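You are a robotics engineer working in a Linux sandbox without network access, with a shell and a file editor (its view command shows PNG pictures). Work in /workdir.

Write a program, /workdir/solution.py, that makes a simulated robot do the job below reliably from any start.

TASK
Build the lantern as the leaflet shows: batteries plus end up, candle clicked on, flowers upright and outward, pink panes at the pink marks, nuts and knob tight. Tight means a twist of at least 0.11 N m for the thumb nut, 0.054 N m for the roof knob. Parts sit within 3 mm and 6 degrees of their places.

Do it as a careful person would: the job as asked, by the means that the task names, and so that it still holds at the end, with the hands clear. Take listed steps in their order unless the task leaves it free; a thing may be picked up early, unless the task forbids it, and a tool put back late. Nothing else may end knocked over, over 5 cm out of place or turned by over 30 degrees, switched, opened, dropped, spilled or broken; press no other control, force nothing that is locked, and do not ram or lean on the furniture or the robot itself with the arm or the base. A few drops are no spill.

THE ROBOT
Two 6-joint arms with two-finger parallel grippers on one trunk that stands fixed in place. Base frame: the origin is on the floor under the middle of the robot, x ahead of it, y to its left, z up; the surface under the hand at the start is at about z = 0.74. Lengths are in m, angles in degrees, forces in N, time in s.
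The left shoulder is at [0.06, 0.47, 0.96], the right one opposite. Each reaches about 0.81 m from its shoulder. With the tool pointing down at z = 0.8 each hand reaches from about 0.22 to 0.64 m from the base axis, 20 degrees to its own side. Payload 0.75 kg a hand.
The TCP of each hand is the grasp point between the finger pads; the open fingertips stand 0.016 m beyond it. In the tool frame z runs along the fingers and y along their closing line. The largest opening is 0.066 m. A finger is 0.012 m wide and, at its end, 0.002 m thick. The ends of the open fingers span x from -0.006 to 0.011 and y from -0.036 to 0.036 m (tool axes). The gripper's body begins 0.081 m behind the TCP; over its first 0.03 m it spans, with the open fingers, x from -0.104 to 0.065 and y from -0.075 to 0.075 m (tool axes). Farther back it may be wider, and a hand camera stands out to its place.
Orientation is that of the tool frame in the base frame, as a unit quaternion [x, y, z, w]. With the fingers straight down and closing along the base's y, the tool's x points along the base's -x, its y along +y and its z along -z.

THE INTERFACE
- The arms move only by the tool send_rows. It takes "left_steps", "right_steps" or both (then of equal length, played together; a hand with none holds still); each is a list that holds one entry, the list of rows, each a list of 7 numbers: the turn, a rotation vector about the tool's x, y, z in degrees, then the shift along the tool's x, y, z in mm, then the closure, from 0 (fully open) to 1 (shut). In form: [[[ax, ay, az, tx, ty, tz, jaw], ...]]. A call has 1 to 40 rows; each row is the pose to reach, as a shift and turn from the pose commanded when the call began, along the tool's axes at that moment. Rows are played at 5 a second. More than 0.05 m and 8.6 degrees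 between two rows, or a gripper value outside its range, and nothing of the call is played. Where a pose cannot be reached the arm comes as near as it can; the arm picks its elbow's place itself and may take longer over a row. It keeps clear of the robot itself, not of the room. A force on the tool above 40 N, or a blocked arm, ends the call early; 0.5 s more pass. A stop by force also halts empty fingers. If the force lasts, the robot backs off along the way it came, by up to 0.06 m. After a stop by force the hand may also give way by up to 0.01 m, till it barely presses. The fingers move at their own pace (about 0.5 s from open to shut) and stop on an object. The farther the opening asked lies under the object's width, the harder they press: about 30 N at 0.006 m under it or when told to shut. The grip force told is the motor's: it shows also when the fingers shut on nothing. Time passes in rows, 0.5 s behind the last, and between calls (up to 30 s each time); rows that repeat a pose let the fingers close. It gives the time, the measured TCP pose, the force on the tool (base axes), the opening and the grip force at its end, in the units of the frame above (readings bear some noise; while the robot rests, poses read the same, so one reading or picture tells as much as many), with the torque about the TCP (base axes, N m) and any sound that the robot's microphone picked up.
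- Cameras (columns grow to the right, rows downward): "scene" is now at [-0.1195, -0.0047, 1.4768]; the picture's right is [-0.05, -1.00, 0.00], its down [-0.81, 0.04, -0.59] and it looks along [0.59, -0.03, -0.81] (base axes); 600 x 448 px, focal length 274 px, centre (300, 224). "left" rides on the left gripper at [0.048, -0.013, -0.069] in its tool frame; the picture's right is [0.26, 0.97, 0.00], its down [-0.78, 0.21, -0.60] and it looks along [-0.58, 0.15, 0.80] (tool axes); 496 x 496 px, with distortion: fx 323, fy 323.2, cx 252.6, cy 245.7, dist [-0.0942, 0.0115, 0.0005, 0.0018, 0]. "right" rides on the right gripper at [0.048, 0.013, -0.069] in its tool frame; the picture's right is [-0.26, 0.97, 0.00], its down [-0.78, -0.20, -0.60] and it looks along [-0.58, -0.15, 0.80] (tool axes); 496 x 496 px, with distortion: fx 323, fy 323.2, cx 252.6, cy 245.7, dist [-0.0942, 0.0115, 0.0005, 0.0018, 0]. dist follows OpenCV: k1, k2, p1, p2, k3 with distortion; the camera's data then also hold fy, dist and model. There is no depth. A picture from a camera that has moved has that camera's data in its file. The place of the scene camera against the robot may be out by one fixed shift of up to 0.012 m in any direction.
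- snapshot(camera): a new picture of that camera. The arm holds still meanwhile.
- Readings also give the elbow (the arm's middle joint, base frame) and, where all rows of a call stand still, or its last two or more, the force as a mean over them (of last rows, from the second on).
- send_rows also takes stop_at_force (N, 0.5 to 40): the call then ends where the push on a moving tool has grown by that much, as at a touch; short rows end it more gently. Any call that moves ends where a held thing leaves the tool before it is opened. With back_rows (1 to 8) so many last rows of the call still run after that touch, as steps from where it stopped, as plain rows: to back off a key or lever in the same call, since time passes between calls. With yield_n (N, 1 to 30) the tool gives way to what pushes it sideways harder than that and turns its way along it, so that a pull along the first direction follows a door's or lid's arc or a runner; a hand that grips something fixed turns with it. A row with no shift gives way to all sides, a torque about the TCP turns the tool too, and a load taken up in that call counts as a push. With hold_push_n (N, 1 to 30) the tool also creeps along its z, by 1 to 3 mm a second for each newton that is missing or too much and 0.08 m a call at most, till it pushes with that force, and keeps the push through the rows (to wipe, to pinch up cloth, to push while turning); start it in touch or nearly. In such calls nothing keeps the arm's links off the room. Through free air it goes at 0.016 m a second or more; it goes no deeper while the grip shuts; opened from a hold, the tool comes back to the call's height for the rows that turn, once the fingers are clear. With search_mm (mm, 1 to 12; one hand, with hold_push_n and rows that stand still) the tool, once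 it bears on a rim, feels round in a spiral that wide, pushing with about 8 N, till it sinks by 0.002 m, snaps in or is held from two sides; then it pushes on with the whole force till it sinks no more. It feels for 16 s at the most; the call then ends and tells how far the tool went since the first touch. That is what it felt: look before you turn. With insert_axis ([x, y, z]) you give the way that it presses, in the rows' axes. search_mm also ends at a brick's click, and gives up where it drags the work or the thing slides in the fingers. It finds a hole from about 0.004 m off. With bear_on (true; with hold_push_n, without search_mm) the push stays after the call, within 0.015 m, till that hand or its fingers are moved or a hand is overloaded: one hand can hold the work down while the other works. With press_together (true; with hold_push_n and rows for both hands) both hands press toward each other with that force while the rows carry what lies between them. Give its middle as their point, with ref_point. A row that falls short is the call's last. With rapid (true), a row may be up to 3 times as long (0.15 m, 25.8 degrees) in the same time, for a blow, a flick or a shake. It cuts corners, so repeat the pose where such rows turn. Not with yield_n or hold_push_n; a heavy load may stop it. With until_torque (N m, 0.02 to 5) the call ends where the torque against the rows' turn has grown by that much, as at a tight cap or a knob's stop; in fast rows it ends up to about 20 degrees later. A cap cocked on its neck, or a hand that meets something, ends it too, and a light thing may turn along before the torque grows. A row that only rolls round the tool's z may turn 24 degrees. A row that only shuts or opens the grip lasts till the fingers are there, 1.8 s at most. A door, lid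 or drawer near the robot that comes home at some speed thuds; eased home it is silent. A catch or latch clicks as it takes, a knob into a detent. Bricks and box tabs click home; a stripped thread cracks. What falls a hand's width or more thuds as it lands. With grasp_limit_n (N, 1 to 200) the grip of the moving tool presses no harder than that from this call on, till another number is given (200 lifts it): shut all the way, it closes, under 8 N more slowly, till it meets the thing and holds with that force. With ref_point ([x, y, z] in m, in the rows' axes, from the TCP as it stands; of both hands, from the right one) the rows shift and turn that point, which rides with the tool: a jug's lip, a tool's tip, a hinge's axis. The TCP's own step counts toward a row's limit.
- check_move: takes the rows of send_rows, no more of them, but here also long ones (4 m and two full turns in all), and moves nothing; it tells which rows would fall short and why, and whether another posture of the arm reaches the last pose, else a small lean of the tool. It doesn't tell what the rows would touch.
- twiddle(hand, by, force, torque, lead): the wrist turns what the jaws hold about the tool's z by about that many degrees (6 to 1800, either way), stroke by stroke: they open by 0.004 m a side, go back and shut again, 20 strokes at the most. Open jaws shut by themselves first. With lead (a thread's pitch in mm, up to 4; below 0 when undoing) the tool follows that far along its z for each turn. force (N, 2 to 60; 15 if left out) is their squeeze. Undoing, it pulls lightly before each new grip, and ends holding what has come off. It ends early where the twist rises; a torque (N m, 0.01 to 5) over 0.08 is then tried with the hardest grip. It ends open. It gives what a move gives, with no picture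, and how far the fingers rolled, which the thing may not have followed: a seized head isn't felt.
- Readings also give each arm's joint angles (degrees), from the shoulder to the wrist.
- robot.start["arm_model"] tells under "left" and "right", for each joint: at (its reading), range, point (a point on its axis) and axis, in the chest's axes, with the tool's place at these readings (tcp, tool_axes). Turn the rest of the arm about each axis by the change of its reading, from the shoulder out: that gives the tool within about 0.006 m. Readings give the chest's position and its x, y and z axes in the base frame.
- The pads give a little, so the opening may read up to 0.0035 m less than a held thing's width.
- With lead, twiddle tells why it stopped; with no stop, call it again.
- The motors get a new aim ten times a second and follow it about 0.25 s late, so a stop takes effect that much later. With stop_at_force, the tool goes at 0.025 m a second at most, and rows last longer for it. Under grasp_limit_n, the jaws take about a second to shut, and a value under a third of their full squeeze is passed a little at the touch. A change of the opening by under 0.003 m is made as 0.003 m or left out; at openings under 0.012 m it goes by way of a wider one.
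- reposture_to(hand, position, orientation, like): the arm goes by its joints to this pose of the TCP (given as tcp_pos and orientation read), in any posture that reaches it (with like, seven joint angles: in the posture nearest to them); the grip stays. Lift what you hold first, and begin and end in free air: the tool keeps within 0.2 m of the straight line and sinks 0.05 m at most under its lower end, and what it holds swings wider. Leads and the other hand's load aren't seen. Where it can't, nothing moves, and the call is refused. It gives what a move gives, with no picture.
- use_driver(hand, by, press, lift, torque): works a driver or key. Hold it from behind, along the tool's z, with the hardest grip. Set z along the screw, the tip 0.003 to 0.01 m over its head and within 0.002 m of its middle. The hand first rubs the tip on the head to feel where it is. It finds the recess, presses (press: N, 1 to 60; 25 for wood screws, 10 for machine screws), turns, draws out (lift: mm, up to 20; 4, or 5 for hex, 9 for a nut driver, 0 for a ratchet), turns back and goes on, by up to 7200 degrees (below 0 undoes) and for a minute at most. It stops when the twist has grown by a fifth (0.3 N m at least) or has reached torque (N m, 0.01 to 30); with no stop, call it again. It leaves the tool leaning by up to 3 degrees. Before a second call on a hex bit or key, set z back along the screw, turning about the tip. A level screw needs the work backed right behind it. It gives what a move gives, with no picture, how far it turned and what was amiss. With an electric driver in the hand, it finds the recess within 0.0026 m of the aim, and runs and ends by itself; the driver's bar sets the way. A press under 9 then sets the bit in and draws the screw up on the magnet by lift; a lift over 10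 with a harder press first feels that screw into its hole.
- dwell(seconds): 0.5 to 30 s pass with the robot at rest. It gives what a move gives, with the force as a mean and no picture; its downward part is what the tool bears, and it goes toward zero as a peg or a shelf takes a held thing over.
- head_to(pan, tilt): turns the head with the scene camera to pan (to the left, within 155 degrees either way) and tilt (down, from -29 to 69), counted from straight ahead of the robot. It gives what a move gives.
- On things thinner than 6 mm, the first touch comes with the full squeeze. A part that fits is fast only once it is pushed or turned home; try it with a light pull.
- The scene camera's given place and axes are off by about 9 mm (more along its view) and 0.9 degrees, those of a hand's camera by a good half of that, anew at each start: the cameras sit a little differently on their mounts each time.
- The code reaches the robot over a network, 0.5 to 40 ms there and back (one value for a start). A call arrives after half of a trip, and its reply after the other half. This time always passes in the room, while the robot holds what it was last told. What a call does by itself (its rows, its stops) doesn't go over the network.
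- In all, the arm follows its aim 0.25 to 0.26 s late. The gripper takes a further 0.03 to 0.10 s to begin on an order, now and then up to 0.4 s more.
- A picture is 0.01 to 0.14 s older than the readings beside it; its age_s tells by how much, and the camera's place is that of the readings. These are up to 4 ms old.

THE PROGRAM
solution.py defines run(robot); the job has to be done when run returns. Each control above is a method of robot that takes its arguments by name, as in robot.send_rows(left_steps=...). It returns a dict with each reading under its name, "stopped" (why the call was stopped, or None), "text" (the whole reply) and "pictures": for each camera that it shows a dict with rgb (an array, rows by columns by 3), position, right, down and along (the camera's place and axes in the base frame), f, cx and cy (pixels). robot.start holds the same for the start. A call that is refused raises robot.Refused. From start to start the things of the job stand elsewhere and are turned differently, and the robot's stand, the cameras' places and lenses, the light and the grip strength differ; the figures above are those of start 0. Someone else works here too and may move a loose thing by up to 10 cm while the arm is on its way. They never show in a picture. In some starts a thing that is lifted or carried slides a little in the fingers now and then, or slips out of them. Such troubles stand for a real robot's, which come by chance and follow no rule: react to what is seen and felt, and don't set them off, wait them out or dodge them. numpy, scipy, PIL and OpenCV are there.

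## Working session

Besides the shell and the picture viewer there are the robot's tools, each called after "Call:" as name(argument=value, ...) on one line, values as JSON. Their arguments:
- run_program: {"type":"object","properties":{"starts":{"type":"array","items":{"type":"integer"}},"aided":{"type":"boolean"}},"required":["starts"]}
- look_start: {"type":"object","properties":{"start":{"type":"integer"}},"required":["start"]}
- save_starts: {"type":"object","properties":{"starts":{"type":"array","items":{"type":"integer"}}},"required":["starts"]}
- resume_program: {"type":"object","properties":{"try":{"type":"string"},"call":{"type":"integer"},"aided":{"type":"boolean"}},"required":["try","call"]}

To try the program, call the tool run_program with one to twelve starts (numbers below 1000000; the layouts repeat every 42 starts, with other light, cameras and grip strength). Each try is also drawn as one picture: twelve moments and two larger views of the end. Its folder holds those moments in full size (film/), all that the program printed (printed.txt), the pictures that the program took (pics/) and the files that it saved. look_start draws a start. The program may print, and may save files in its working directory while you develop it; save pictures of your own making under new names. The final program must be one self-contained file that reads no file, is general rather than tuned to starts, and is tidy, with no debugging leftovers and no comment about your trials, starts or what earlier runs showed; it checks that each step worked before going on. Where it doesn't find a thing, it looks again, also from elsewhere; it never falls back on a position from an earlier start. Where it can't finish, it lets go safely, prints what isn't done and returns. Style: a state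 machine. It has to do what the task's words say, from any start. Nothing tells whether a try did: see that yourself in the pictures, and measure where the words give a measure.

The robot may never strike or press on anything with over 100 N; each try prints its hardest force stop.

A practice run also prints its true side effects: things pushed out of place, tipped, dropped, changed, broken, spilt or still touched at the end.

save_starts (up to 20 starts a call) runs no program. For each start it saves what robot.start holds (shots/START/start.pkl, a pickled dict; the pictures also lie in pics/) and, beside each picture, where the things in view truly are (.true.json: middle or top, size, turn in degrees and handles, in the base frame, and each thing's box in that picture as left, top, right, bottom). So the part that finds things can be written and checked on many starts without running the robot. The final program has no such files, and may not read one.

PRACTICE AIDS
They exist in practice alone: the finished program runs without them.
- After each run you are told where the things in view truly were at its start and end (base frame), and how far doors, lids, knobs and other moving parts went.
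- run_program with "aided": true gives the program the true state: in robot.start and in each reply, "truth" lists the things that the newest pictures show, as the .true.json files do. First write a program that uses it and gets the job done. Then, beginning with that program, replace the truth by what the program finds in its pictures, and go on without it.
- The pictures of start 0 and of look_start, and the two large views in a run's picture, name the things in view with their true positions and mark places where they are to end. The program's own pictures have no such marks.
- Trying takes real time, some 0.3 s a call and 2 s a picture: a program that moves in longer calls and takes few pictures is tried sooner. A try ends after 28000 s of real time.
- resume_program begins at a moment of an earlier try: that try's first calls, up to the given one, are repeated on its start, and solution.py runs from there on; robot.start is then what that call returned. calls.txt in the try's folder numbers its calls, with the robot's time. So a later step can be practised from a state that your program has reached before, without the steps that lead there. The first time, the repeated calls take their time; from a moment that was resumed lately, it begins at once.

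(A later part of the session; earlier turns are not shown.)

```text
truly, at the end (base frame, m): corner post middle [0.461, -0.11, 0.827], turned 165.0 degrees; corner post middle [0.487, -0.013, 0.827], turned 164.0 degrees; corner post middle [0.584, -0.039, 0.827], turned 165.0 degrees; corner post middle [0.558, -0.136, 0.827], turned -105.0 degrees; pink flower pane middle [0.474, -0.062, 0.829], turned -105.0 degrees; blue flower pane middle [0.536, -0.026, 0.829], turned 165.0 degrees; pink flower pane middle [0.572, -0.088, 0.829], turned 75.0 degrees; blue flower pane middle [0.51, -0.124, 0.829], turned -15.0 degrees; top frame middle [0.523, -0.075, 0.89], turned -105.0 degrees; lantern roof middle [0.437, 0.109, 0.778], turned -176.0 degrees; thumb nut middle [0.584, -0.039, 0.899], turned 73.0 degrees; thumb nut middle [0.487, -0.013, 0.899], turned -27.0 degrees; thumb nut middle [0.558, -0.136, 0.899], turned -40.0 degrees; thumb nut middle [0.265, -0.38, 0.752], turned 94.0 degrees; roof knob middle [0.423, -0.425, 0.76], turned 113.0 degrees
.57]
  twist [ 0.    0.08  0.04  0.02  0.01 -0.   -0.04 -0.01 -0.02  0.02 -0.01] idle [ 0.   -0.   -0.01 -0.06  0.01] height -2.54 [ 47.58 -18.38 -19.17]
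Trouble: the thumb nut does not get tight
[3235] recover thumb nut
[3237] verify thumb nut
  seat (array([0.66, 0.6 ]), array([ 1.07,  0.9 , -2.48, -0.55, -0.1 , -0.  ]))
  seat (array([0.71, 0.72]), array([ 0.82,  0.7 , -2.3 ,  0.85, -0.07, -0.  ]))
  seated [ 0.82  0.7  -2.3   0.85 -0.07 -0.  ] base [ 47.95 -17.97 -19.12]
[3248] screw thumb nut
  stroke left 367.5 105.0 40.0
  twist [ 0.    0.09  0.09  0.02  0.03  0.01 -0.    0.05 -0.03  0.06 -0.05] idle [ 0.02  0.04 -0.04 -0.04 -0.02] height -2.61 [ 48.41 -17.15 -19.33]
  twist [ 0.    0.07  0.05  0.02 -0.03 -0.02 -0.03  0.   -0.07  0.01  0.02] idle [ 0.02  0.04 -0.04 -0.04 -0.02] height -2.33 [ 47.95 -17.75 -18.96]
  twist [ 0.   -0.01  0.03  0.01  0.   -0.07 -0.   -0.03  0.01 -0.07  0.03] idle [ 0.02  0.04 -0.04 -0.04 -0.02] height -2.38 [ 47.42 -18.21 -18.59]
  twist [ 0.    0.01  0.02  0.01 -0.03 -0.01 -0.    0.    0.03  0.05  0.06] idle [ 0.02  0.04 -0.04 -0.04 -0.02] height -2.63 [ 46.93 -18.56 -18.37]
  twist [ 0.    0.06  0.03  0.04  0.04  0.05  0.02 -0.04  0.    0.02  0.05] idle [ 0.02  0.04 -0.04 -0.04 -0.02] height -2.63 [ 46.74 -19.05 -18.13]
  twist [0.   0.04 0.05 0.02 0.03 0.01 0.02 0.   0.02 0.02 0.03] idle [ 0.02  0.04 -0.04 -0.04 -0.02] height -2.55 [ 46.   -19.69 -17.93]
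  twist [ 0.    0.04  0.04  0.03  0.08  0.   -0.03 -0.01  0.01  0.05  0.02] idle [ 0.02  0.04 -0.04 -0.04 -0.02] height -2.71 [ 45.66 -20.64 -17.49]
  twist [ 0.    0.07  0.03  0.04  0.03  0.04 -0.03 -0.02  0.04  0.03 -0.01] idle [ 0.02  0.04 -0.04 -0.04 -0.02] height -2.65 [ 45.14 -21.23 -17.06]
  twist [ 0.    0.05  0.03  0.03  0.01 -0.01  0.    0.    0.    0.03  0.  ] idle [ 0.02  0.04 -0.04 -0.04 -0.02] height -2.72 [ 44.39 -21.82 -16.5 ]
  twist [ 0.    0.01  0.11  0.05  0.07  0.05  0.01 -0.02  0.01 -0.05  0.07] idle [ 0.02  0.04 -0.04 -0.04 -0.02] height -2.73 [ 43.45 -22.31 -15.91]
  twist [ 0.    0.02  0.09  0.04  0.01 -0.05 -0.02 -0.02 -0.03  0.04  0.05] idle [ 0.02  0.04 -0.04 -0.04 -0.02] height -2.49 [ 42.63 -23.35 -15.36]
  twist [ 0.    0.03  0.14  0.04 -0.02 -0.01 -0.03 -0.    0.    0.01  0.04] idle [ 0.02  0.04 -0.04 -0.04 -0.02] height -2.68 [ 42.11 -24.94 -14.7 ]
Trouble: the thumb nut does not get tight
[3446] give_up thumb nut
[3447] finish thumb nut
Not done: thumb nut, thumb nut, roof, roof knob
calls 3451 time 10832 cpu 274 MB 215 goals left 4

start 196: the program ran to its end; ended at 3290 s after 1849 calls; force stops 1, the hardest at 50 N; side effects: none; picture: runs/046_start196/film.png
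truly, at the start (base frame, m): battery holder middle [0.257, -0.061, 0.77], turned 49.0 degrees; battery middle [0.46, -0.185, 0.776], turned -6.0 degrees; battery middle [0.478, 0.197, 0.776], turned -87.0 degrees; corner post middle [0.545, 0.15, 0.811], turned -90.0 degrees; corner post middle [0.545, 0.21, 0.811], turned -90.0 degrees; corner post middle [0.545, 0.27, 0.811], turned -90.0 degrees; corner post middle [0.545, 0.33, 0.811], turned -90.0 degrees; pink flower pane middle [0.553, -0.18, 0.807], turned -90.0 degrees; blue flower pane middle [0.553, -0.31, 0.807], turned -90.0 degrees; pink flower pane middle [0.483, -0.18, 0.807], turned -90.0 degrees; blue flower pane middle [0.483, -0.31, 0.807], turned -90.0 degrees; top frame middle [0.39, 0.3, 0.768], turned -90.0 degrees; lantern roof middle [0.315, 0.128, 0.778], turned -11.0 degrees; candle middle [0.41, -0.266, 0.778], turned -53.0 degrees; thumb nut middle [0.339, -0.069, 0.757], turned -168.0 degrees; thumb nut middle [0.28, -0.151, 0.757], turned 105.0 degrees
truly, at the end (base frame, m): corner post middle [0.424, -0.05, 0.827], turned -97.0 degrees; corner post middle [0.437, 0.049, 0.827], turned -96.0 degrees; corner post middle [0.536, 0.037, 0.827], turned -97.0 degrees; corner post middle [0.523, -0.062, 0.827], turned 172.0 degrees; pink flower pane middle [0.431, -0.001, 0.829], turned -97.0 degrees; blue flower pane middle [0.486, 0.044, 0.829], turned 173.0 degrees; blue flower pane middle [0.474, -0.056, 0.829], turned -7.0 degrees; top frame middle [0.48, -0.006, 0.89], turned -6.0 degrees; lantern roof middle [0.48, -0.007, 0.914], turned -149.0 degrees; thumb nut middle [0.523, -0.062, 0.899], turned 120.0 degrees; thumb nut middle [0.536, 0.037, 0.899], turned 4.0 degrees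; thumb nut middle [0.437, 0.05, 0.899], turned 155.0 degrees; thumb nut middle [0.424, -0.05, 0.899], turned -90.0 degrees; roof knob middle [0.48, -0.007, 0.942], turned -165.0 degrees
0.14,  0.07,  0.  ]))
  seated [-0.71 -0.33 -0.04 -0.14  0.07  0.  ] base [ 0.03 -4.06 -6.08]
[1614] advance roof
[1614] choose 
  time 4774 cpu 160
[1614] inspect roof knob
  seen [ -62. -390.    9.] [('knob', 58, 97, 2, 0), ('knob', 60, 97, 2, 2), ('knob', 39, 98, 1, 16), ('knob', 37, 96, 1, 39)]
[1622] plan roof knob
  chain 1.98 place right 6.4
[1622] pick roof knob
  before grasp 0.66 121 [ 0.67 -0.95 -0.06  1.45 -0.4   0.02]
  approach miss [ 0.32 -1.68 -0.69]
  gap 24.4 of 25.4
  in hand [0.83] [-0.18  0.11  0.52 -0.05 -1.43 -0.04]  [-0.01 -4.07 -6.1 ]
[1633] plan roof knob
  chain 0.67 place right 6.4
[1633] place roof knob
  in hand [0.81 0.68] [ 0.24  0.14 -0.87 -0.06 -0.61 -0.03]  [-0.09 -4.23 -6.08]
  hover miss [-0.68 -0.07  0.59] [0. 0. 0.]
  entered [ 0.52  0.38 -0.55]
  entered [-0.18 -0.47 -0.25]
  entered [ 1.23  0.47 -0.77]
  entered [-0.78 -1.18 -0.04]
  lift test 3.09 2.68
[1661] verify roof knob
  seat (array([0.62, 0.63]), array([-0.3 , -0.39,  6.88, -0.73, -1.03, -0.  ]))
  seated [-0.3  -0.39  6.88 -0.73 -1.03 -0.  ] base [-0.16 -4.61 -6.  ]
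[1663] screw roof knob
  stroke right 465.0 112.5 40.0
  height 6.61 creep [ 0.91 -0.37] pull [-0.  0.] aside [-0.08  0.59] [ 0.05 -4.91 -6.05]
  height 5.81 creep [-0.11  0.13] pull [ 0. -0.] aside [0.29 0.85] [-0.2  -4.9  -5.97]
  height 4.92 creep [0.1  0.63] pull [-0. -0.] aside [0.15 0.87] [-0.16 -4.81 -6.08]
  height 4.17 creep [ 0.03 -0.44] pull [-0.  0.] aside [0.2  1.36] [-0.23 -4.87 -6.02]
  height 3.43 creep [-0.67 -0.08] pull [0. 0.] aside [0.45 0.82] [-0.23 -5.03 -6.08]
  height 2.5 creep [ 0.52 -0.1 ] pull [-0.  0.] aside [0.07 1.33] [-0.18 -4.66 -6.06]
  height 1.48 creep [-0.19 -0.1 ] pull [0. 0.] aside [0.3 1.2] [-0.41 -4.9  -6.1 ]
  height 0.72 creep [-0.61  0.17] pull [ 0. -0.] aside [0.43 1.16] [-0.34 -4.97 -6.08]
  height 0.64 creep [0.25 0.28] pull [-0. -0.] aside [0.56 0.76] [-0.33 -4.87 -6.09]
  height 0.62 creep [ 0.6  -0.32] pull [-0.  0.] aside [0.29 1.  ] [-0.3  -4.79 -6.13]
  height 0.68 creep [-1.    0.74] pull [ 0. -0.] aside [0.23 1.01] [-0.39 -4.98 -6.14]
  twist [0.   0.08 0.18 0.19 0.19 0.16 0.1  0.13 0.18 0.25 0.22] idle [ 0.04 -0.01 -0.01 -0.01  0.06] height 0.47 [-0.06 -5.38 -6.38]
  twist [0.   0.12 0.11 0.15 0.17 0.12 0.18 0.17 0.13 0.22 0.24] idle [ 0.04 -0.01 -0.01 -0.01  0.06] height 0.39 [-0.18 -5.68 -6.54]
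[1845] advance roof knob
[1845] choose 
  time 5683 cpu 177
[1845] finish 
The lantern is built.
calls 1849 time 5688 cpu 177 MB 209 goals left 0

start 197: the program ran to its end; ended at 3135 s after 1775 calls; force stops 0; side effects: none; picture: runs/046_start197/film.png
truly, at the start (base frame, m): battery holder middle [0.424, -0.118, 0.774], turned 8.0 degrees; battery middle [0.276, 0.22, 0.776], turned 70.0 degrees; battery middle [0.629, -0.205, 0.765], turned 108.0 degrees; corner post middle [0.545, 0.15, 0.811], turned -90.0 degrees; corner post middle [0.545, 0.21, 0.811], turned -90.0 degrees; corner post middle [0.545, 0.27, 0.811], turned -90.0 degrees; corner post middle [0.545, 0.33, 0.811], turned -90.0 degrees; pink flower pane middle [0.553, -0.18, 0.807], turned -90.0 degrees; blue flower pane middle [0.553, -0.31, 0.807], turned -90.0 degrees; pink flower pane middle [0.483, -0.18, 0.807], turned -90.0 degrees; blue flower pane middle [0.483, -0.31, 0.807], turned -90.0 degrees; top frame middle [0.39, 0.3, 0.768], turned -90.0 degrees; lantern roof middle [0.297, 0.104, 0.778], turned -68.0 degrees; candle middle [0.406, -0.224, 0.778], turned -76.0 degrees; thumb nut middle [0.277, -0.109, 0.757], turned -86.0 degrees; thumb nut middle [0.25, -0.153, 0.746], turned -99.0 degrees
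truly, at the end (base frame, m): corner post middle [0.421, -0.055, 0.827], turned -93.0 degrees; corner post middle [0.426, 0.045, 0.827], turned -93.0 degrees; corner post middle [0.52, -0.06, 0.827], turned 177.0 degrees; pink flower pane middle [0.422, -0.005, 0.829], turned -93.0 degrees; blue flower pane middle [0.47, -0.057, 0.829], turned -3.0 degrees; top frame middle [0.473, -0.007, 0.89], turned -2.0 degrees; lantern roof middle [0.473, -0.007, 0.914], turned -177.0 degrees; thumb nut middle [0.526, 0.04, 0.899], turned -76.0 degrees; thumb nut middle [0.52, -0.059, 0.899], turned 38.0 degrees; thumb nut middle [0.426, 0.046, 0.899], turned -3.0 degrees; thumb nut middle [0.421, -0.054, 0.899], turned -50.0 degrees; roof knob middle [0.473, -0.007, 0.942], turned -25.0 degrees
 0.12  0.1  -0.15]  [-7.77 -7.79 -2.55]
  hover miss [-0.3   0.62 -2.33] [1.02 0.01 0.  ]
  entered [ 0.9   0.08 -6.11]
  down -4.0 [ 1.06 -0.64 -0.79]
[1557] verify roof
  seat (array([0.56, 0.69]), array([ 0.48, -0.42, -0.12, -0.11,  0.33,  0.01]))
  seated [ 0.48 -0.42 -0.12 -0.11  0.33  0.01] base [-7.19 -7.41 -2.46]
[1559] advance roof
[1559] choose 
  time 4583 cpu 177
[1559] inspect roof knob
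  seen [-109. -403.    0.] [('knob', 66, 98, 2, 26), ('knob', 66, 98, 2, 25), ('knob', 66, 97, 2, 25), (' nut', 29, 100, 0, 22)]
[1567] plan roof knob
  chain 1.57 place right 6.4
[1567] pick roof knob
  before grasp 0.51 115 [ 0.81  0.39 -0.04 -0.71 -0.25 -0.26]
  approach miss [-0.33 -1.33 -0.79]
  gap 24.6 of 25.4
  in hand [0.54] [-0.14  0.08  0.19 -0.06  0.33  0.1 ]  [-7.19 -7.41 -2.46]
[1576] plan roof knob
  chain 0.83 place right 6.4
[1576] place roof knob
  in hand [0.48 0.65] [-0.07 -0.06  0.57  0.31  0.19 -0.39]  [-7.29 -7.51 -2.45]
  hover miss [-0.28  0.78 -1.77] [0.94 1.35 0.  ]
  entered [ 0.69  1.7  -0.74]
  entered [-0.4   0.18 -0.74]
  entered [-0.1  -0.33 -0.84]
  entered [ 0.24  0.57 -0.93]
  lift test 2.24 1.84
[1607] verify roof knob
  seat (array([0.69, 0.56]), array([ 0.09,  0.54,  6.74, -0.79, -0.63, -0.  ]))
  seated [ 0.09  0.54  6.74 -0.79 -0.63 -0.  ] base [-6.85 -7.68 -2.65]
[1609] screw roof knob
  stroke left 367.5 112.5 40.0
  height 5.96 creep [-0.61  0.46] pull [0. 0.] aside [ 0.34 -0.55] [-7.61 -7.51 -2.6 ]
  height 5.53 creep [-0.45  0.28] pull [0. 0.] aside [1.53 0.01] [-7.34 -7.14 -2.42]
  height 4.72 creep [-0.4  -0.47] pull [0. 0.] aside [ 2.14 -0.18] [-7.38 -7.35 -2.42]
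  height 3.92 creep [0.18 0.36] pull [0. 0.] aside [ 2.17 -0.2 ] [-7.3  -7.41 -2.57]
  height 3.11 creep [-0.06 -0.09] pull [0. 0.] aside [ 2.29 -0.81] [-7.46 -7.46 -2.55]
  height 2.35 creep [-0.14 -0.03] pull [0. 0.] aside [2.25 0.07] [-7.5  -7.26 -2.59]
  height 1.68 creep [-0.35  0.67] pull [0. 0.] aside [ 1.91 -0.15] [-7.47 -7.13 -2.55]
  height 0.54 creep [ 0.43 -1.05] pull [0. 0.] aside [ 2.32 -0.05] [-7.57 -7.21 -2.49]
  twist [ 0.   -0.07  0.02  0.01 -0.01 -0.02  0.    0.05  0.07  0.12  0.13] idle [ 0.   -0.05 -0.06 -0.04  0.01] height 0.34 [-7.48 -7.47 -2.64]
  twist [ 0.   -0.   -0.02  0.08  0.1   0.12  0.16  0.17  0.22  0.27  0.21] idle [ 0.   -0.05 -0.06 -0.04  0.01] height 0.3 [-7.25 -7.76 -2.88]
[1771] advance roof knob
[1771] choose 
  time 5344 cpu 192
[1771] finish 
The lantern is built.
calls 1775 time 5349 cpu 192 MB 215 goals left 0

start 200: the program ran to its end; ended at 4750 s after 3547 calls; force stops 0; side effects: none; picture: runs/046_start200/film.png
truly, at the start (base frame, m): battery holder middle [0.517, -0.476, 0.763], turned -15.0 degrees; battery middle [0.338, 0.231, 0.776], turned -75.0 degrees; battery middle [0.407, -0.358, 0.776], turned 30.0 degrees; corner post middle [0.595, 0.1, 0.811], turned -90.0 degrees; corner post middle [0.595, 0.16, 0.811], turned -90.0 degrees; corner post middle [0.595, 0.22, 0.811], turned -90.0 degrees; corner post middle [0.595, 0.28, 0.811], turned -90.0 degrees; pink flower pane middle [0.603, -0.23, 0.807], turned -90.0 degrees; blue flower pane middle [0.603, -0.36, 0.807], turned -90.0 degrees; pink flower pane middle [0.533, -0.23, 0.807], turned -90.0 degrees; blue flower pane middle [0.533, -0.36, 0.807], turned -90.0 degrees; top frame middle [0.44, 0.25, 0.768],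 turned -90.0 degrees; lantern roof middle [0.336, 0.077, 0.778], turned -26.0 degrees; candle middle [0.455, -0.295, 0.793], turned 90.0 degrees; thumb nut middle [0.366, -0.135, 0.757], turned 89.0 degrees; thumb nut middle [0.293, -0.216, 0.746], turned -2.0 degrees
truly, at the end (base frame, m): corner post middle [0.483, -0.112, 0.827], turned -83.0 degrees; corner post middle [0.471, -0.013, 0.827], turned -83.0 degrees; corner post middle [0.57, 0.0, 0.827], turned -172.0 degrees; corner post middle [0.583, -0.099, 0.827], turned -83.0 degrees; pink flower pane middle [0.476, -0.063, 0.829], turned -83.0 degrees; blue flower pane middle [0.521, -0.007, 0.829], turned -172.0 degrees; pink flower pane middle [0.577, -0.05, 0.829], turned 97.0 degrees; blue flower pane middle [0.533, -0.106, 0.829], turned 7.0 degrees; top frame middle [0.526, -0.056, 0.89], turned -83.0 degrees; lantern roof middle [0.337, 0.076, 0.778], turned -26.0 degrees; thumb nut middle [0.57, 0.0, 0.899], turned -35.0 degrees; thumb nut middle [0.583, -0.1, 0.899], turned -152.0 degrees; thumb nut middle [0.311, -0.265, 0.746], turned 120.0 degrees; thumb nut middle [0.471, -0.013, 0.899], turned -54.0 degrees; roof knob middle [0.451, -0.364, 0.76], turned 62.0 degrees
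98   9.81]
  twist [ 0.    0.07  0.03  0.01 -0.04 -0.02 -0.02  0.01 -0.01 -0.02 -0.04] idle [ 0.    0.01 -0.04 -0.03  0.03] height -2.35 [-17.72  -5.81  11.37]
Trouble: the thumb nut does not get tight
[3331] recover thumb nut
[3333] verify thumb nut
  seat (array([0.58, 0.69]), array([-0.04,  0.3 , -2.44,  0.16, -0.26, -0.  ]))
  seat (array([0.8 , 0.53]), array([-0.33,  0.21, -2.34,  0.61, -0.47,  0.  ]))
  seated [-0.33  0.21 -2.34  0.61 -0.47  0.  ] base [-17.88  -6.04  11.34]
[3343] screw thumb nut
  stroke right 480.0 142.5 30.0
  twist [ 0.    0.04 -0.03  0.03  0.05 -0.   -0.05  0.01 -0.03  0.01  0.03] idle [ 0.03 -0.01 -0.07 -0.03 -0.  ] height -2.45 [-16.81  -6.48  10.79]
  twist [ 0.    0.03  0.07 -0.08 -0.   -0.05 -0.02  0.    0.04  0.02  0.04] idle [ 0.03 -0.01 -0.07 -0.03 -0.  ] height -2.46 [-15.73  -6.48  10.34]
  twist [ 0.    0.04  0.02 -0.01  0.01 -0.02  0.01  0.02 -0.    0.    0.  ] idle [ 0.03 -0.01 -0.07 -0.03 -0.  ] height -2.44 [-14.99  -6.56  10.19]
  twist [ 0.    0.01  0.03  0.01  0.   -0.05 -0.04 -0.04 -0.02 -0.05 -0.02] idle [ 0.03 -0.01 -0.07 -0.03 -0.  ] height -2.4 [-13.29  -6.32   9.9 ]
  twist [ 0.   -0.03  0.01 -0.01 -0.   -0.03 -0.01 -0.04  0.02 -0.03 -0.03] idle [ 0.03 -0.01 -0.07 -0.03 -0.  ] height -2.33 [-12.26  -6.28   9.58]
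  twist [ 0.    0.02  0.04 -0.02  0.03 -0.04 -0.03  0.   -0.    0.02  0.04] idle [ 0.03 -0.01 -0.07 -0.03 -0.  ] height -2.4 [-11.1   -6.37   9.18]
  twist [ 0.   -0.01  0.03  0.01 -0.01 -0.02 -0.03  0.03 -0.02  0.09  0.07] idle [ 0.03 -0.01 -0.07 -0.03 -0.  ] height -2.39 [-10.03  -5.98   8.79]
  twist [ 0.   -0.    0.02  0.   -0.03 -0.02 -0.06 -0.04  0.03 -0.01  0.  ] idle [ 0.03 -0.01 -0.07 -0.03 -0.  ] height -2.37 [-8.88 -5.9   8.58]
  twist [ 0.    0.01  0.01 -0.03  0.01 -0.01 -0.03 -0.02 -0.01  0.06  0.01] idle [ 0.03 -0.01 -0.07 -0.03 -0.  ] height -2.15 [-8.68 -5.76  8.43]
  twist [ 0.    0.01  0.01  0.04  0.02  0.02 -0.03  0.02  0.   -0.01  0.  ] idle [ 0.03 -0.01 -0.07 -0.03 -0.  ] height -2.46 [-7.44 -5.83  8.01]
  twist [ 0.    0.01 -0.03 -0.01 -0.02 -0.01 -0.02 -0.02 -0.01  0.01 -0.04] idle [ 0.03 -0.01 -0.07 -0.03 -0.  ] height -2.3 [-6.37 -5.53  7.6 ]
  twist [ 0.    0.06  0.03  0.03 -0.01  0.   -0.02 -0.   -0.    0.02 -0.01] idle [ 0.03 -0.01 -0.07 -0.03 -0.  ] height -2.31 [-4.83 -5.48  7.15]
Trouble: the thumb nut does not get tight
[3542] give_up thumb nut
[3543] finish thumb nut
Not done: thumb nut, thumb nut, roof, roof knob
calls 3547 time 10368 cpu 277 MB 213 goals left 4

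start 202: the program ran to its end; ended at 3494 s after 2056 calls; force stops 0; side effects: none; picture: runs/046_start202/film.png
truly, at the start (base frame, m): battery holder middle [0.53, -0.475, 0.763], turned -1.0 degrees; battery middle [0.547, 0.092, 0.776], turned 18.0 degrees; battery middle [0.297, 0.066, 0.747], turned -86.0 degrees; corner post middle [0.595, 0.1, 0.811], turned -90.0 degrees; corner post middle [0.595, 0.16, 0.811], turned -90.0 degrees; corner post middle [0.595, 0.22, 0.811], turned -90.0 degrees; corner post middle [0.595, 0.28, 0.811], turned -90.0 degrees; pink flower pane middle [0.603, -0.23, 0.807], turned -90.0 degrees; blue flower pane middle [0.603, -0.36, 0.807], turned -90.0 degrees; pink flower pane middle [0.533, -0.23, 0.807], turned -90.0 degrees; blue flower pane middle [0.533, -0.36, 0.807], turned -90.0 degrees; top frame middle [0.44, 0.25, 0.768], turned -90.0 degrees; lantern roof middle [0.461, 0.101, 0.778], turned 74.0 degrees; candle middle [0.455, -0.295, 0.793], turned 90.0 degrees; thumb nut middle [0.425, -0.205, 0.757], turned -85.0 degrees; thumb nut middle [0.293, -0.267, 0.746], turned -13.0 degrees
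truly, at the end (base frame, m): corner post middle [0.452, -0.095, 0.827], turned 87.0 degrees; corner post middle [0.458, 0.004, 0.827], turned 176.0 degrees; corner post middle [0.558, -0.002, 0.827], turned 177.0 degrees; corner post middle [0.552, -0.101, 0.827], turned 176.0 degrees; pink flower pane middle [0.455, -0.045, 0.83], turned -93.0 degrees; blue flower pane middle [0.508, 0.001, 0.829], turned 177.0 degrees; blue flower pane middle [0.502, -0.099, 0.829], turned -3.0 degrees; top frame middle [0.505, -0.048, 0.89], turned -94.0 degrees; lantern roof middle [0.506, -0.048, 0.914], turned -10.0 degrees; thumb nut middle [0.558, -0.001, 0.899], turned -138.0 degrees; thumb nut middle [0.452, -0.095, 0.899], turned 128.0 degrees; thumb nut middle [0.552, -0.101, 0.899], turned -52.0 degrees; thumb nut middle [0.458, 0.004, 0.899], turned -165.0 degrees; roof knob middle [0.506, -0.048, 0.942], turned 62.0 degrees

[1807] inspect roof knob
  seen [ -33. -330.    9.] [('knob', 65, 98, 2, 0), ('knob', 65, 97, 2, 0), (' nut', 21, 100, 0, 0), (' nut', 22, 97, 0, 89)]
[1815] plan roof knob
  chain 2.09 place right 6.4
[1815] pick roof knob
  before grasp 0.73 120 [-0.34 -0.3  -0.07 -0.69  0.04  0.  ]
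  approach miss [ 1.24 -0.34 -1.21]
  gap 24.3 of 25.4
  in hand [0.84] [ 0.64  0.1   0.95 -0.06 -0.95 -0.11]  [-24.41   0.97  -3.26]
[1825] plan roof knob
  chain 0.83 place right 6.4
[1825] place roof knob
  in hand [0.72 0.6 ] [ 0.32 -0.26 -0.82 -0.84  1.77 -0.99]  [-24.46   0.92  -3.25]
  hover miss [ 0.11 -0.65 -0.34] [0. 0. 0.]
  entered [0.66 1.28 3.17]
  entered [-0.05 -1.27  0.52]
  entered [-0.15  0.84 -0.69]
  entered [-0.1  -0.15 -0.41]
  lift test 3.38 3.02
[1856] verify roof knob
  seat (array([0.7 , 0.58]), array([ 0.45,  0.46,  7.13, -2.84, -0.75, -0.01]))
  seated [ 0.45  0.46  7.13 -2.84 -0.75 -0.01] base [-24.51   0.88  -3.36]
[1858] screw roof knob
  stroke right 465.0 127.5 40.0
  height 6.69 creep [-0.61  0.72] pull [0. 0.] aside [-0.29  0.7 ] [-24.87   1.17  -3.2 ]
  height 5.47 creep [-0.08 -1.15] pull [0. 0.] aside [-0.13  2.07] [-24.6    0.01  -3.16]
  height 4.8 creep [ 0.19 -0.33] pull [0. 0.] aside [0.02 2.37] [-24.48  -0.22  -3.23]
  height 4.0 creep [-0.28 -0.21] pull [0. 0.] aside [-0.03  2.59] [-24.42  -0.25  -3.07]
  height 2.89 creep [ 0.62 -0.56] pull [-0.  0.] aside [-0.46  2.09] [-24.37  -0.1   -3.24]
  height 2.82 creep [-0.5   0.23] pull [0. 0.] aside [-0.38  2.12] [-24.31  -0.14  -3.26]
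  height 1.89 creep [0.76 0.39] pull [-0.  0.] aside [0.45 2.36] [-24.37  -0.15  -3.26]
  height 1.38 creep [ 0.09 -0.33] pull [0. 0.] aside [-0.64  2.15] [-24.39  -0.18  -3.25]
  height 1.05 creep [0.22 0.79] pull [0. 0.] aside [-0.25  2.16] [-24.14   0.42  -3.37]
  height 0.91 creep [-0.99 -0.29] pull [0. 0.] aside [-0.74  1.49] [-24.32   0.9   -3.21]
  height 0.62 creep [ 1.17 -0.29] pull [-0.  0.] aside [-0.76  2.31] [-24.39  -0.02  -3.07]
  height 0.36 creep [0.37 0.67] pull [0. 0.] aside [-0.4   2.09] [-24.36  -0.16  -3.08]
  twist [0.   0.07 0.05 0.07 0.06 0.02 0.07 0.1  0.09 0.16 0.23] idle [ 0.04 -0.02  0.01  0.06  0.04] height 0.8 [-24.34   0.54  -3.37]
  twist [ 0.    0.01  0.05  0.02 -0.01 -0.01 -0.07  0.11  0.08  0.11  0.13] idle [ 0.04 -0.02  0.01  0.06  0.04] height 0.76 [-24.44   0.87  -3.4 ]
[2052] advance roof knob
[2052] choose 
  time 6484 cpu 175
[2052] finish 
The lantern is built.
calls 2056 time 6489 cpu 175 MB 212 goals left 0

start 204: the program ran to its end; ended at 3362 s after 1998 calls; force stops 0; side effects: none; picture: runs/046_start204/film.png
truly, at the start (base frame, m): battery holder middle [0.372, -0.206, 0.774], turned -29.0 degrees; battery middle [0.29, -0.165, 0.765], turned -108.0 degrees; battery middle [0.395, 0.078, 0.776], turned 67.0 degrees; corner post middle [0.595, 0.1, 0.811], turned -90.0 degrees; corner post middle [0.595, 0.16, 0.811], turned -90.0 degrees; corner post middle [0.595, 0.22, 0.811], turned -90.0 degrees; corner post middle [0.595, 0.28, 0.811], turned -90.0 degrees; pink flower pane middle [0.603, -0.23, 0.807], turned -90.0 degrees; blue flower pane middle [0.603, -0.36, 0.807], turned -90.0 degrees; pink flower pane middle [0.533, -0.23, 0.807], turned -90.0 degrees; blue flower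 pane middle [0.533, -0.36, 0.807], turned -90.0 degrees; top frame middle [0.44, 0.25, 0.768], turned -90.0 degrees; lantern roof middle [0.601, 0.369, 0.773], turned -6.0 degrees; candle middle [0.455, -0.295, 0.793], turned 90.0 degrees; thumb nut middle [0.383, -0.118, 0.757], turned -134.0 degrees; thumb nut middle [0.301, -0.229, 0.746], turned -148.0 degrees
truly, at the end (base frame, m): corner post middle [0.452, -0.095, 0.827], turned -96.0 degrees; corner post middle [0.462, 0.004, 0.827], turned -96.0 degrees; corner post middle [0.562, -0.006, 0.827], turned 174.0 degrees; corner post middle [0.552, -0.105, 0.827], turned 173.0 degrees; pink flower pane middle [0.456, -0.045, 0.829], turned -96.0 degrees; blue flower pane middle [0.512, -0.001, 0.829], turned 174.0 degrees; blue flower pane middle [0.502, -0.1, 0.829], turned -6.0 degrees; top frame middle [0.507, -0.05, 0.89], turned -95.0 degrees; lantern roof middle [0.507, -0.049, 0.914], turned 163.0 degrees; thumb nut middle [0.562, -0.006, 0.899], turned 141.0 degrees; thumb nut middle [0.552, -0.105, 0.899], turned -28.0 degrees; thumb nut middle [0.462, 0.004, 0.899], turned -103.0 degrees; thumb nut middle [0.452, -0.095, 0.899], turned -60.0 degrees; roof knob middle [0.507, -0.049, 0.942], turned -23.0 degrees
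y([0.57, 0.71]), array([ 0.13, -0.19, -0.  , -0.09,  0.11, -0.01]))
  seated [ 0.13 -0.19 -0.   -0.09  0.11 -0.01] base [-22.34   0.03  -5.09]
[1770] advance roof
[1770] choose 
  time 5229 cpu 162
[1770] inspect roof knob
  seen [-117. -337.    9.] [('knob', 67, 95, 2, 0), ('knob', 67, 95, 2, 1), (' nut', 29, 99, 0, 0), (' nut', 25, 96, 0, 90)]
[1778] plan roof knob
  chain 2.0 place right 6.4
[1778] pick roof knob
  before grasp 0.84 103 [ 0.73  0.31 -0.04 -0.09 -0.52 -0.02]
  approach miss [-0.8  -0.52 -0.85]
  gap 24.8 of 25.4
  in hand [0.83] [ 0.02  0.07  0.24 -0.44 -0.19 -0.54]  [-22.37  -0.08  -5.08]
[1791] plan roof knob
  chain 0.78 place right 6.4
[1791] place roof knob
  in hand [0.62 0.71] [ 0.26  0.11 -0.97 -1.05 -0.88 -1.31]  [-22.28  -0.3   -5.07]
  hover miss [ 0.03  0.71 -1.43] [1.72 1.85 0.  ]
  entered [ 1.66  0.17 -0.07]
  entered [1.88 0.65 0.24]
  entered [-0.94 -0.77  0.17]
  entered [-1.08 -0.88 -0.35]
  lift test 3.57 3.59
[1822] verify roof knob
  seat (array([0.67, 0.62]), array([-0.02, -0.33,  6.99, -2.56,  0.73, -0.  ]))
  seated [-0.02 -0.33  6.99 -2.56  0.73 -0.  ] base [-22.38  -0.41  -5.23]
[1824] screw roof knob
  stroke right 465.0 127.5 40.0
  height 6.37 creep [-0.1  -0.03] pull [0. 0.] aside [-0.05  0.93] [-22.    -0.68  -5.09]
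  height 5.79 creep [-0.04  0.04] pull [0. 0.] aside [0.07 2.54] [-21.98  -1.03  -4.96]
  height 5.09 creep [-0.14 -0.08] pull [0. 0.] aside [-0.2   2.68] [-22.27  -0.93  -5.12]
  height 4.15 creep [ 0.04 -0.33] pull [0. 0.] aside [0.19 2.78] [-22.29  -1.06  -5.07]
  height 3.36 creep [-0.19  0.02] pull [0. 0.] aside [0.25 2.74] [-22.34  -1.19  -5.06]
  height 2.61 creep [0.09 0.15] pull [0. 0.] aside [-0.05  2.15] [-22.42  -1.22  -5.08]
  height 1.91 creep [-0.18 -0.29] pull [0. 0.] aside [0.03 3.32] [-22.46  -0.83  -5.18]
  height 0.8 creep [0.09 0.36] pull [0. 0.] aside [-0.12  3.12] [-22.53  -0.94  -5.1 ]
  height 0.61 creep [-0.26  0.01] pull [0. 0.] aside [0.52 2.81] [-22.59  -1.19  -5.16]
  height 0.56 creep [ 0.08 -0.32] pull [0. 0.] aside [0.31 2.88] [-22.61  -1.23  -5.17]
  twist [0.   0.03 0.01 0.14 0.09 0.12 0.16 0.2  0.17 0.23 0.19] idle [-0.01  0.01 -0.03 -0.    0.02] height 0.51 [-22.18  -1.19  -5.17]
  twist [0.   0.13 0.16 0.13 0.15 0.16 0.13 0.14 0.27 0.23 0.21] idle [-0.01  0.01 -0.03 -0.    0.02] height 0.46 [-22.23  -1.63  -5.47]
[1994] advance roof knob
[1994] choose 
  time 6063 cpu 180
[1994] finish 
The lantern is built.
calls 1998 time 6068 cpu 181 MB 214 goals left 0

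start 205: the program ran to its end; ended at 3339 s after 1818 calls; force stops 0; side effects: none; picture: runs/046_start205/film.png
truly, at the start (base frame, m): battery holder middle [0.572, -0.356, 0.763], turned 91.0 degrees; battery middle [0.395, -0.189, 0.776], turned -165.0 degrees; corner post middle [0.495, 0.1, 0.811], turned -90.0 degrees; corner post middle [0.495, 0.16, 0.811], turned -90.0 degrees; corner post middle [0.495, 0.22, 0.811], turned -90.0 degrees; corner post middle [0.495, 0.28, 0.811], turned -90.0 degrees; pink flower pane middle [0.503, -0.23, 0.807], turned -90.0 degrees; blue flower pane middle [0.503, -0.36, 0.807], turned -90.0 degrees; pink flower pane middle [0.433, -0.23, 0.807], turned -90.0 degrees; blue flower pane middle [0.433, -0.36, 0.807], turned -90.0 degrees; top frame middle [0.34, 0.25, 0.768], turned -90.0 degrees; lantern roof middle [0.582, 0.313, 0.77], turned 22.0 degrees; candle middle [0.355, -0.295, 0.793], turned 90.0 degrees; thumb nut middle [0.27, -0.131, 0.757], turned -177.0 degrees; thumb nut middle [0.281, -0.176, 0.757], turned 62.0 degrees; thumb nut middle [0.275, -0.3, 0.757], turned 90.0 degrees
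truly, at the end (base frame, m): corner post middle [0.383, -0.098, 0.827], turned 178.0 degrees; corner post middle [0.387, 0.003, 0.827], turned -94.0 degrees; corner post middle [0.483, -0.1, 0.827], turned -4.0 degrees; corner post middle [0.487, -0.001, 0.827], turned -92.0 degrees; pink flower pane middle [0.384, -0.047, 0.829], turned -92.0 degrees; blue flower pane middle [0.437, 0.001, 0.829], turned 178.0 degrees; top frame middle [0.435, -0.049, 0.89], turned -2.0 degrees; lantern roof middle [0.435, -0.048, 0.914], turned 6.0 degrees; thumb nut middle [0.487, 0.0, 0.899], turned 66.0 degrees; thumb nut middle [0.483, -0.1, 0.899], turned -64.0 degrees; thumb nut middle [0.387, 0.003, 0.899], turned -70.0 degrees; thumb nut middle [0.383, -0.097, 0.899], turned 33.0 degrees; roof knob middle [0.435, -0.048, 0.942], turned -15.0 degrees
knob', 52, 97, 2, 28), ('knob', 50, 97, 2, 26), ('knob', 51, 96, 2, 30), ('knob', 42, 98, 2, 33)]
[1602] plan roof knob
  chain 1.8 place right 6.4
[1602] pick roof knob
  before grasp 0.52 121 [-0.22 -0.11 -0.01  0.02  0.07  0.09]
  approach miss [ 0.67  0.45 -1.2 ]
  gap 24.5 of 25.4
  in hand [0.53] [-0.02 -0.18  0.18 -1.25 -0.27  0.44]  [ 5.04  0.66 -1.63]
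[1611] plan roof knob
  chain 0.88 place right 6.4
[1611] place roof knob
  in hand [0.38 0.73] [ 0.36 -0.18  0.01 -0.73  1.93  0.28]  [ 4.66  0.89 -1.64]
  hover miss [-0.25  0.02 -1.09] [-0.77  0.1   0.  ]
  entered [ 0.84  0.69 -0.88]
  entered [-0.8  -0.71 -0.75]
  entered [-0.13  0.35 -0.76]
  entered [-0.3  -0.32 -0.55]
  lift test 2.98 3.09
[1640] verify roof knob
  seat (array([0.67, 0.56]), array([ 0.51,  0.02,  6.82,  1.11, -2.57, -0.  ]))
  seated [ 0.51  0.02  6.82  1.11 -2.57 -0.  ] base [ 4.38  0.89 -1.68]
[1642] screw roof knob
  stroke right 480.0 142.5 10.0
  height 6.42 creep [1.6  0.63] pull [-0. -0.] aside [0.01 0.12] [ 4.78  0.78 -1.62]
  height 5.81 creep [-0.39 -0.24] pull [0. 0.] aside [-0.43  0.44] [ 4.76  0.56 -1.73]
  height 4.81 creep [-0.12  0.57] pull [ 0. -0.] aside [-0.5   0.65] [ 4.86  0.76 -1.68]
  height 4.17 creep [ 0.19 -0.2 ] pull [-0.  0.] aside [-0.52  0.61] [ 4.79  0.83 -1.66]
  height 3.77 creep [ 0.12 -0.25] pull [-0.  0.] aside [-0.79  0.25] [ 5.04  0.68 -1.69]
  height 3.1 creep [0.14 0.24] pull [-0. -0.] aside [-0.85  0.68] [ 4.87  0.88 -1.67]
  height 2.42 creep [-0.09  0.18] pull [ 0. -0.] aside [-0.58  0.53] [ 5.06  0.9  -1.67]
  height 1.51 creep [ 0.15 -0.72] pull [-0.  0.] aside [-0.71  0.74] [ 5.15  0.83 -1.64]
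  height 1.17 creep [0.17 0.54] pull [-0. -0.] aside [-1.12  0.83] [ 5.25  1.06 -1.64]
  height 0.8 creep [-0.29  0.45] pull [ 0. -0.] aside [-1.38  0.91] [ 5.33  0.99 -1.69]
  height 0.72 creep [-0.13 -0.13] pull [0. 0.] aside [-0.56  0.47] [ 5.25  1.01 -1.72]
  height 0.9 creep [ 0.36 -0.13] pull [-0.  0.] aside [-1.07  0.75] [ 5.35  1.08 -1.72]
  height 1.07 creep [ 0.13 -0.54] pull [-0.  0.] aside [-0.61  0.41] [ 5.29  1.11 -1.69]
  twist [0.   0.19 0.07 0.22 0.14 0.21 0.15 0.22 0.26 0.26 0.27] idle [ 0.06 -0.    0.    0.01 -0.01] height 0.65 [ 5.38  0.99 -1.73]
  twist [0.   0.1  0.11 0.19 0.13 0.2  0.17 0.21 0.29 0.31 0.28] idle [ 0.06 -0.    0.    0.01 -0.01] height 0.27 [ 5.24  1.   -1.78]
[1814] advance roof knob
[1814] choose 
  time 5402 cpu 278
[1814] finish 
The lantern is built.
calls 1818 time 5406 cpu 279 MB 219 goals left 0
```

```bash
cd /workdir; ls runs | tail -30; grep -n -i "nut" runs/046_start195/printed.txt | head -150
```

```text
044_start123
044_start86
044_start89
044_start92
044_start96
044_start98
045_start126
045_start132
045_start136
045_start137
045_start139
045_start140
045_start143
045_start144
045_start145
045_start146
045_start161
045_start164
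046_start183
046_start184
046_start187
046_start189
046_start193
046_start195
046_start196
046_start197
046_start200
046_start202
046_start204
046_start205
14:  seen [-128. -120.    6.] [(' nut', 78, 98, 3, 0), (' nut', 54, 96, 3, 179), ('knob', 42, 92, 3, 0), (' nut', 25, 99, 0, 90)]
15:  seen [-156. -252.    6.] [(' nut', 67, 96, 2, 0), (' nut', 47, 87, 2, 179), ('knob', 36, 84, 1, 0), (' nut', 32, 86, 1, 89)]
16:  seen [-200. -224.    6.] [(' nut', 71, 98, 2, 0), (' nut', 71, 99, 2, 1), ('knob', 44, 90, 2, 0), (' nut', 46, 86, 2, 179)]
17:  seen [-216. -328.   -5.] [('knob', 39, 81, 1, 0), (' nut', 39, 85, 2, 90), ('knob', 41, 72, 1, 26), ('knob', 36, 77, 1, 51)]
18:  seen [ -64. -376.    6.] [('knob', 64, 94, 2, 0), (' nut', 39, 95, 1, 0), ('knob', 38, 88, 1, 89), ('knob', 37, 89, 1, 89)]
19:  seen [-228. -224.   -5.] [('knob', 20, 49, 0, 90), ('knob', 29, 30, 0, 90), ('knob', 22, 18, 0, 90), (' nut', 21, 13, 0, 90)]
21:  seen [-232. -348.   -5.] [('knob', 39, 80, 1, 0), (' nut', 33, 73, 1, 90), ('knob', 31, 75, 1, 89), (' nut', 29, 70, 1, 90)]
22:  seen [-144. -240.    6.] [(' nut', 47, 63, 2, 89), ('knob', 31, 83, 1, 0), (' nut', 62, 0, 3, 0), (' nut', 38, 62, 2, 90)]
471:[775] inspect thumb nut
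472:  seen [-127. -118.    7.] [(' nut', 79, 98, 2, 0), (' nut', 79, 98, 2, 0), (' nut', 38, 94, 1, 179), ('knob', 29, 78, 0, 0)]
473:[783] plan thumb nut
475:[783] pick thumb nut
480:[793] plan thumb nut
482:[793] place thumb nut
487:[807] verify thumb nut
490:[809] screw thumb nut
504:[1005] advance thumb nut
507:[1005] inspect thumb nut
508:  seen [-204. -223.    7.] [(' nut', 77, 98, 2, 0), (' nut', 77, 98, 2, 0), (' nut', 77, 98, 2, 0), (' nut', 40, 97, 1, 179)]
509:[1013] plan thumb nut
511:[1013] pick thumb nut
516:[1022] plan thumb nut
518:[1022] place thumb nut
520:Trouble: the thumb nut slipped out of the fingers
521:[1024] recover thumb nut
522:[1024] search thumb nut
523:  seen [-144.  -32.   20.] [('knob', 24, 47, 0, 0), ('knob', 29, 42, 0, 179), (' nut', 34, 19, 0, 0), (' nut', 37, 15, 1, 179)]
524:  seen [-144.   16.   20.] [('knob', 33, 47, 0, 90), ('knob', 30, 44, 0, 0), (' nut', 34, 12, 0, 179), ('knob', 21, 47, 0, 90)]
525:  seen [ -60. -152.    6.] [(' nut', 79, 48, 2, 0), (' nut', 69, 51, 2, 179), ('knob', 42, 68, 1, 0), (' nut', 34, 58, 1, 90)]
527:[1034] choose thumb nut
529:[1034] inspect thumb nut
531:Trouble: the thumb nut is not where it was
532:[1040] recover thumb nut
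533:[1040] verify thumb nut
536:Trouble: the thumb nut is not in its place
537:[1048] recover thumb nut
538:[1048] search thumb nut
539:  seen [-216. -332.   -5.] [(' nut', 48, 100, 2, 90), (' nut', 49, 100, 2, 90), (' nut', 44, 89, 1, 90), (' nut', 44, 89, 1, 90)]
541:[1056] choose thumb nut
543:[1056] inspect thumb nut
544:  seen [-153. -248.   11.] [(' nut', 85, 100, 2, 0), (' nut', 36, 88, 1, 179), (' nut', 30, 98, 0, 91), (' nut', 23, 84, 0, 89)]
545:[1062] plan thumb nut
547:[1062] pick thumb nut
552:[1071] plan thumb nut
554:[1071] place thumb nut
560:[1088] verify thumb nut
563:[1090] screw thumb nut
580:[1299] advance thumb nut
583:[1299] inspect thumb nut
584:  seen [ -58. -153.    7.] [(' nut', 75, 96, 2, 0), (' nut', 70, 96, 2, 179), (' nut', 55, 86, 2, 0), ('knob', 22, 86, 0, 0)]
585:[1308] plan thumb nut
587:[1308] pick thumb nut
592:[1320] plan thumb nut
594:[1320] place thumb nut
599:[1334] verify thumb nut
603:[1344] screw thumb nut
617:Trouble: the thumb nut does not get tight
618:[1543] recover thumb nut
619:[1545] verify thumb nut
623:[1556] screw thumb nut
637:Trouble: the thumb nut does not get tight
638:[1756] recover thumb nut
639:[1758] verify thumb nut
643:[1769] screw thumb nut
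657:Trouble: the thumb nut does not get tight
658:[1967] recover thumb nut
659:[1969] verify thumb nut
663:[1980] screw thumb nut
677:Trouble: the thumb nut does not get tight
678:[2178] recover thumb nut
679:[2180] verify thumb nut
683:[2191] screw thumb nut
697:Trouble: the thumb nut does not get tight
698:[2391] recover thumb nut
699:[2393] verify thumb nut
703:[2404] screw thumb nut
717:Trouble: the thumb nut does not get tight
718:[2602] recover thumb nut
719:[2604] verify thumb nut
723:[2615] screw thumb nut
737:Trouble: the thumb nut does not get tight
738:[2813] recover thumb nut
739:[2815] verify thumb nut
743:[2825] screw thumb nut
757:Trouble: the thumb nut does not get tight
758:[3024] recover thumb nut
759:[3026] verify thumb nut
763:[3037] screw thumb nut
777:Trouble: the thumb nut does not get tight
778:[3235] recover thumb nut
779:[3237] verify thumb nut
783:[3248] screw thumb nut
797:Trouble: the thumb nut does not get tight
798:[3446] give_up thumb nut
799:[3447] finish thumb nut
800:Not done: thumb nut, thumb nut, roof, roof knob
```

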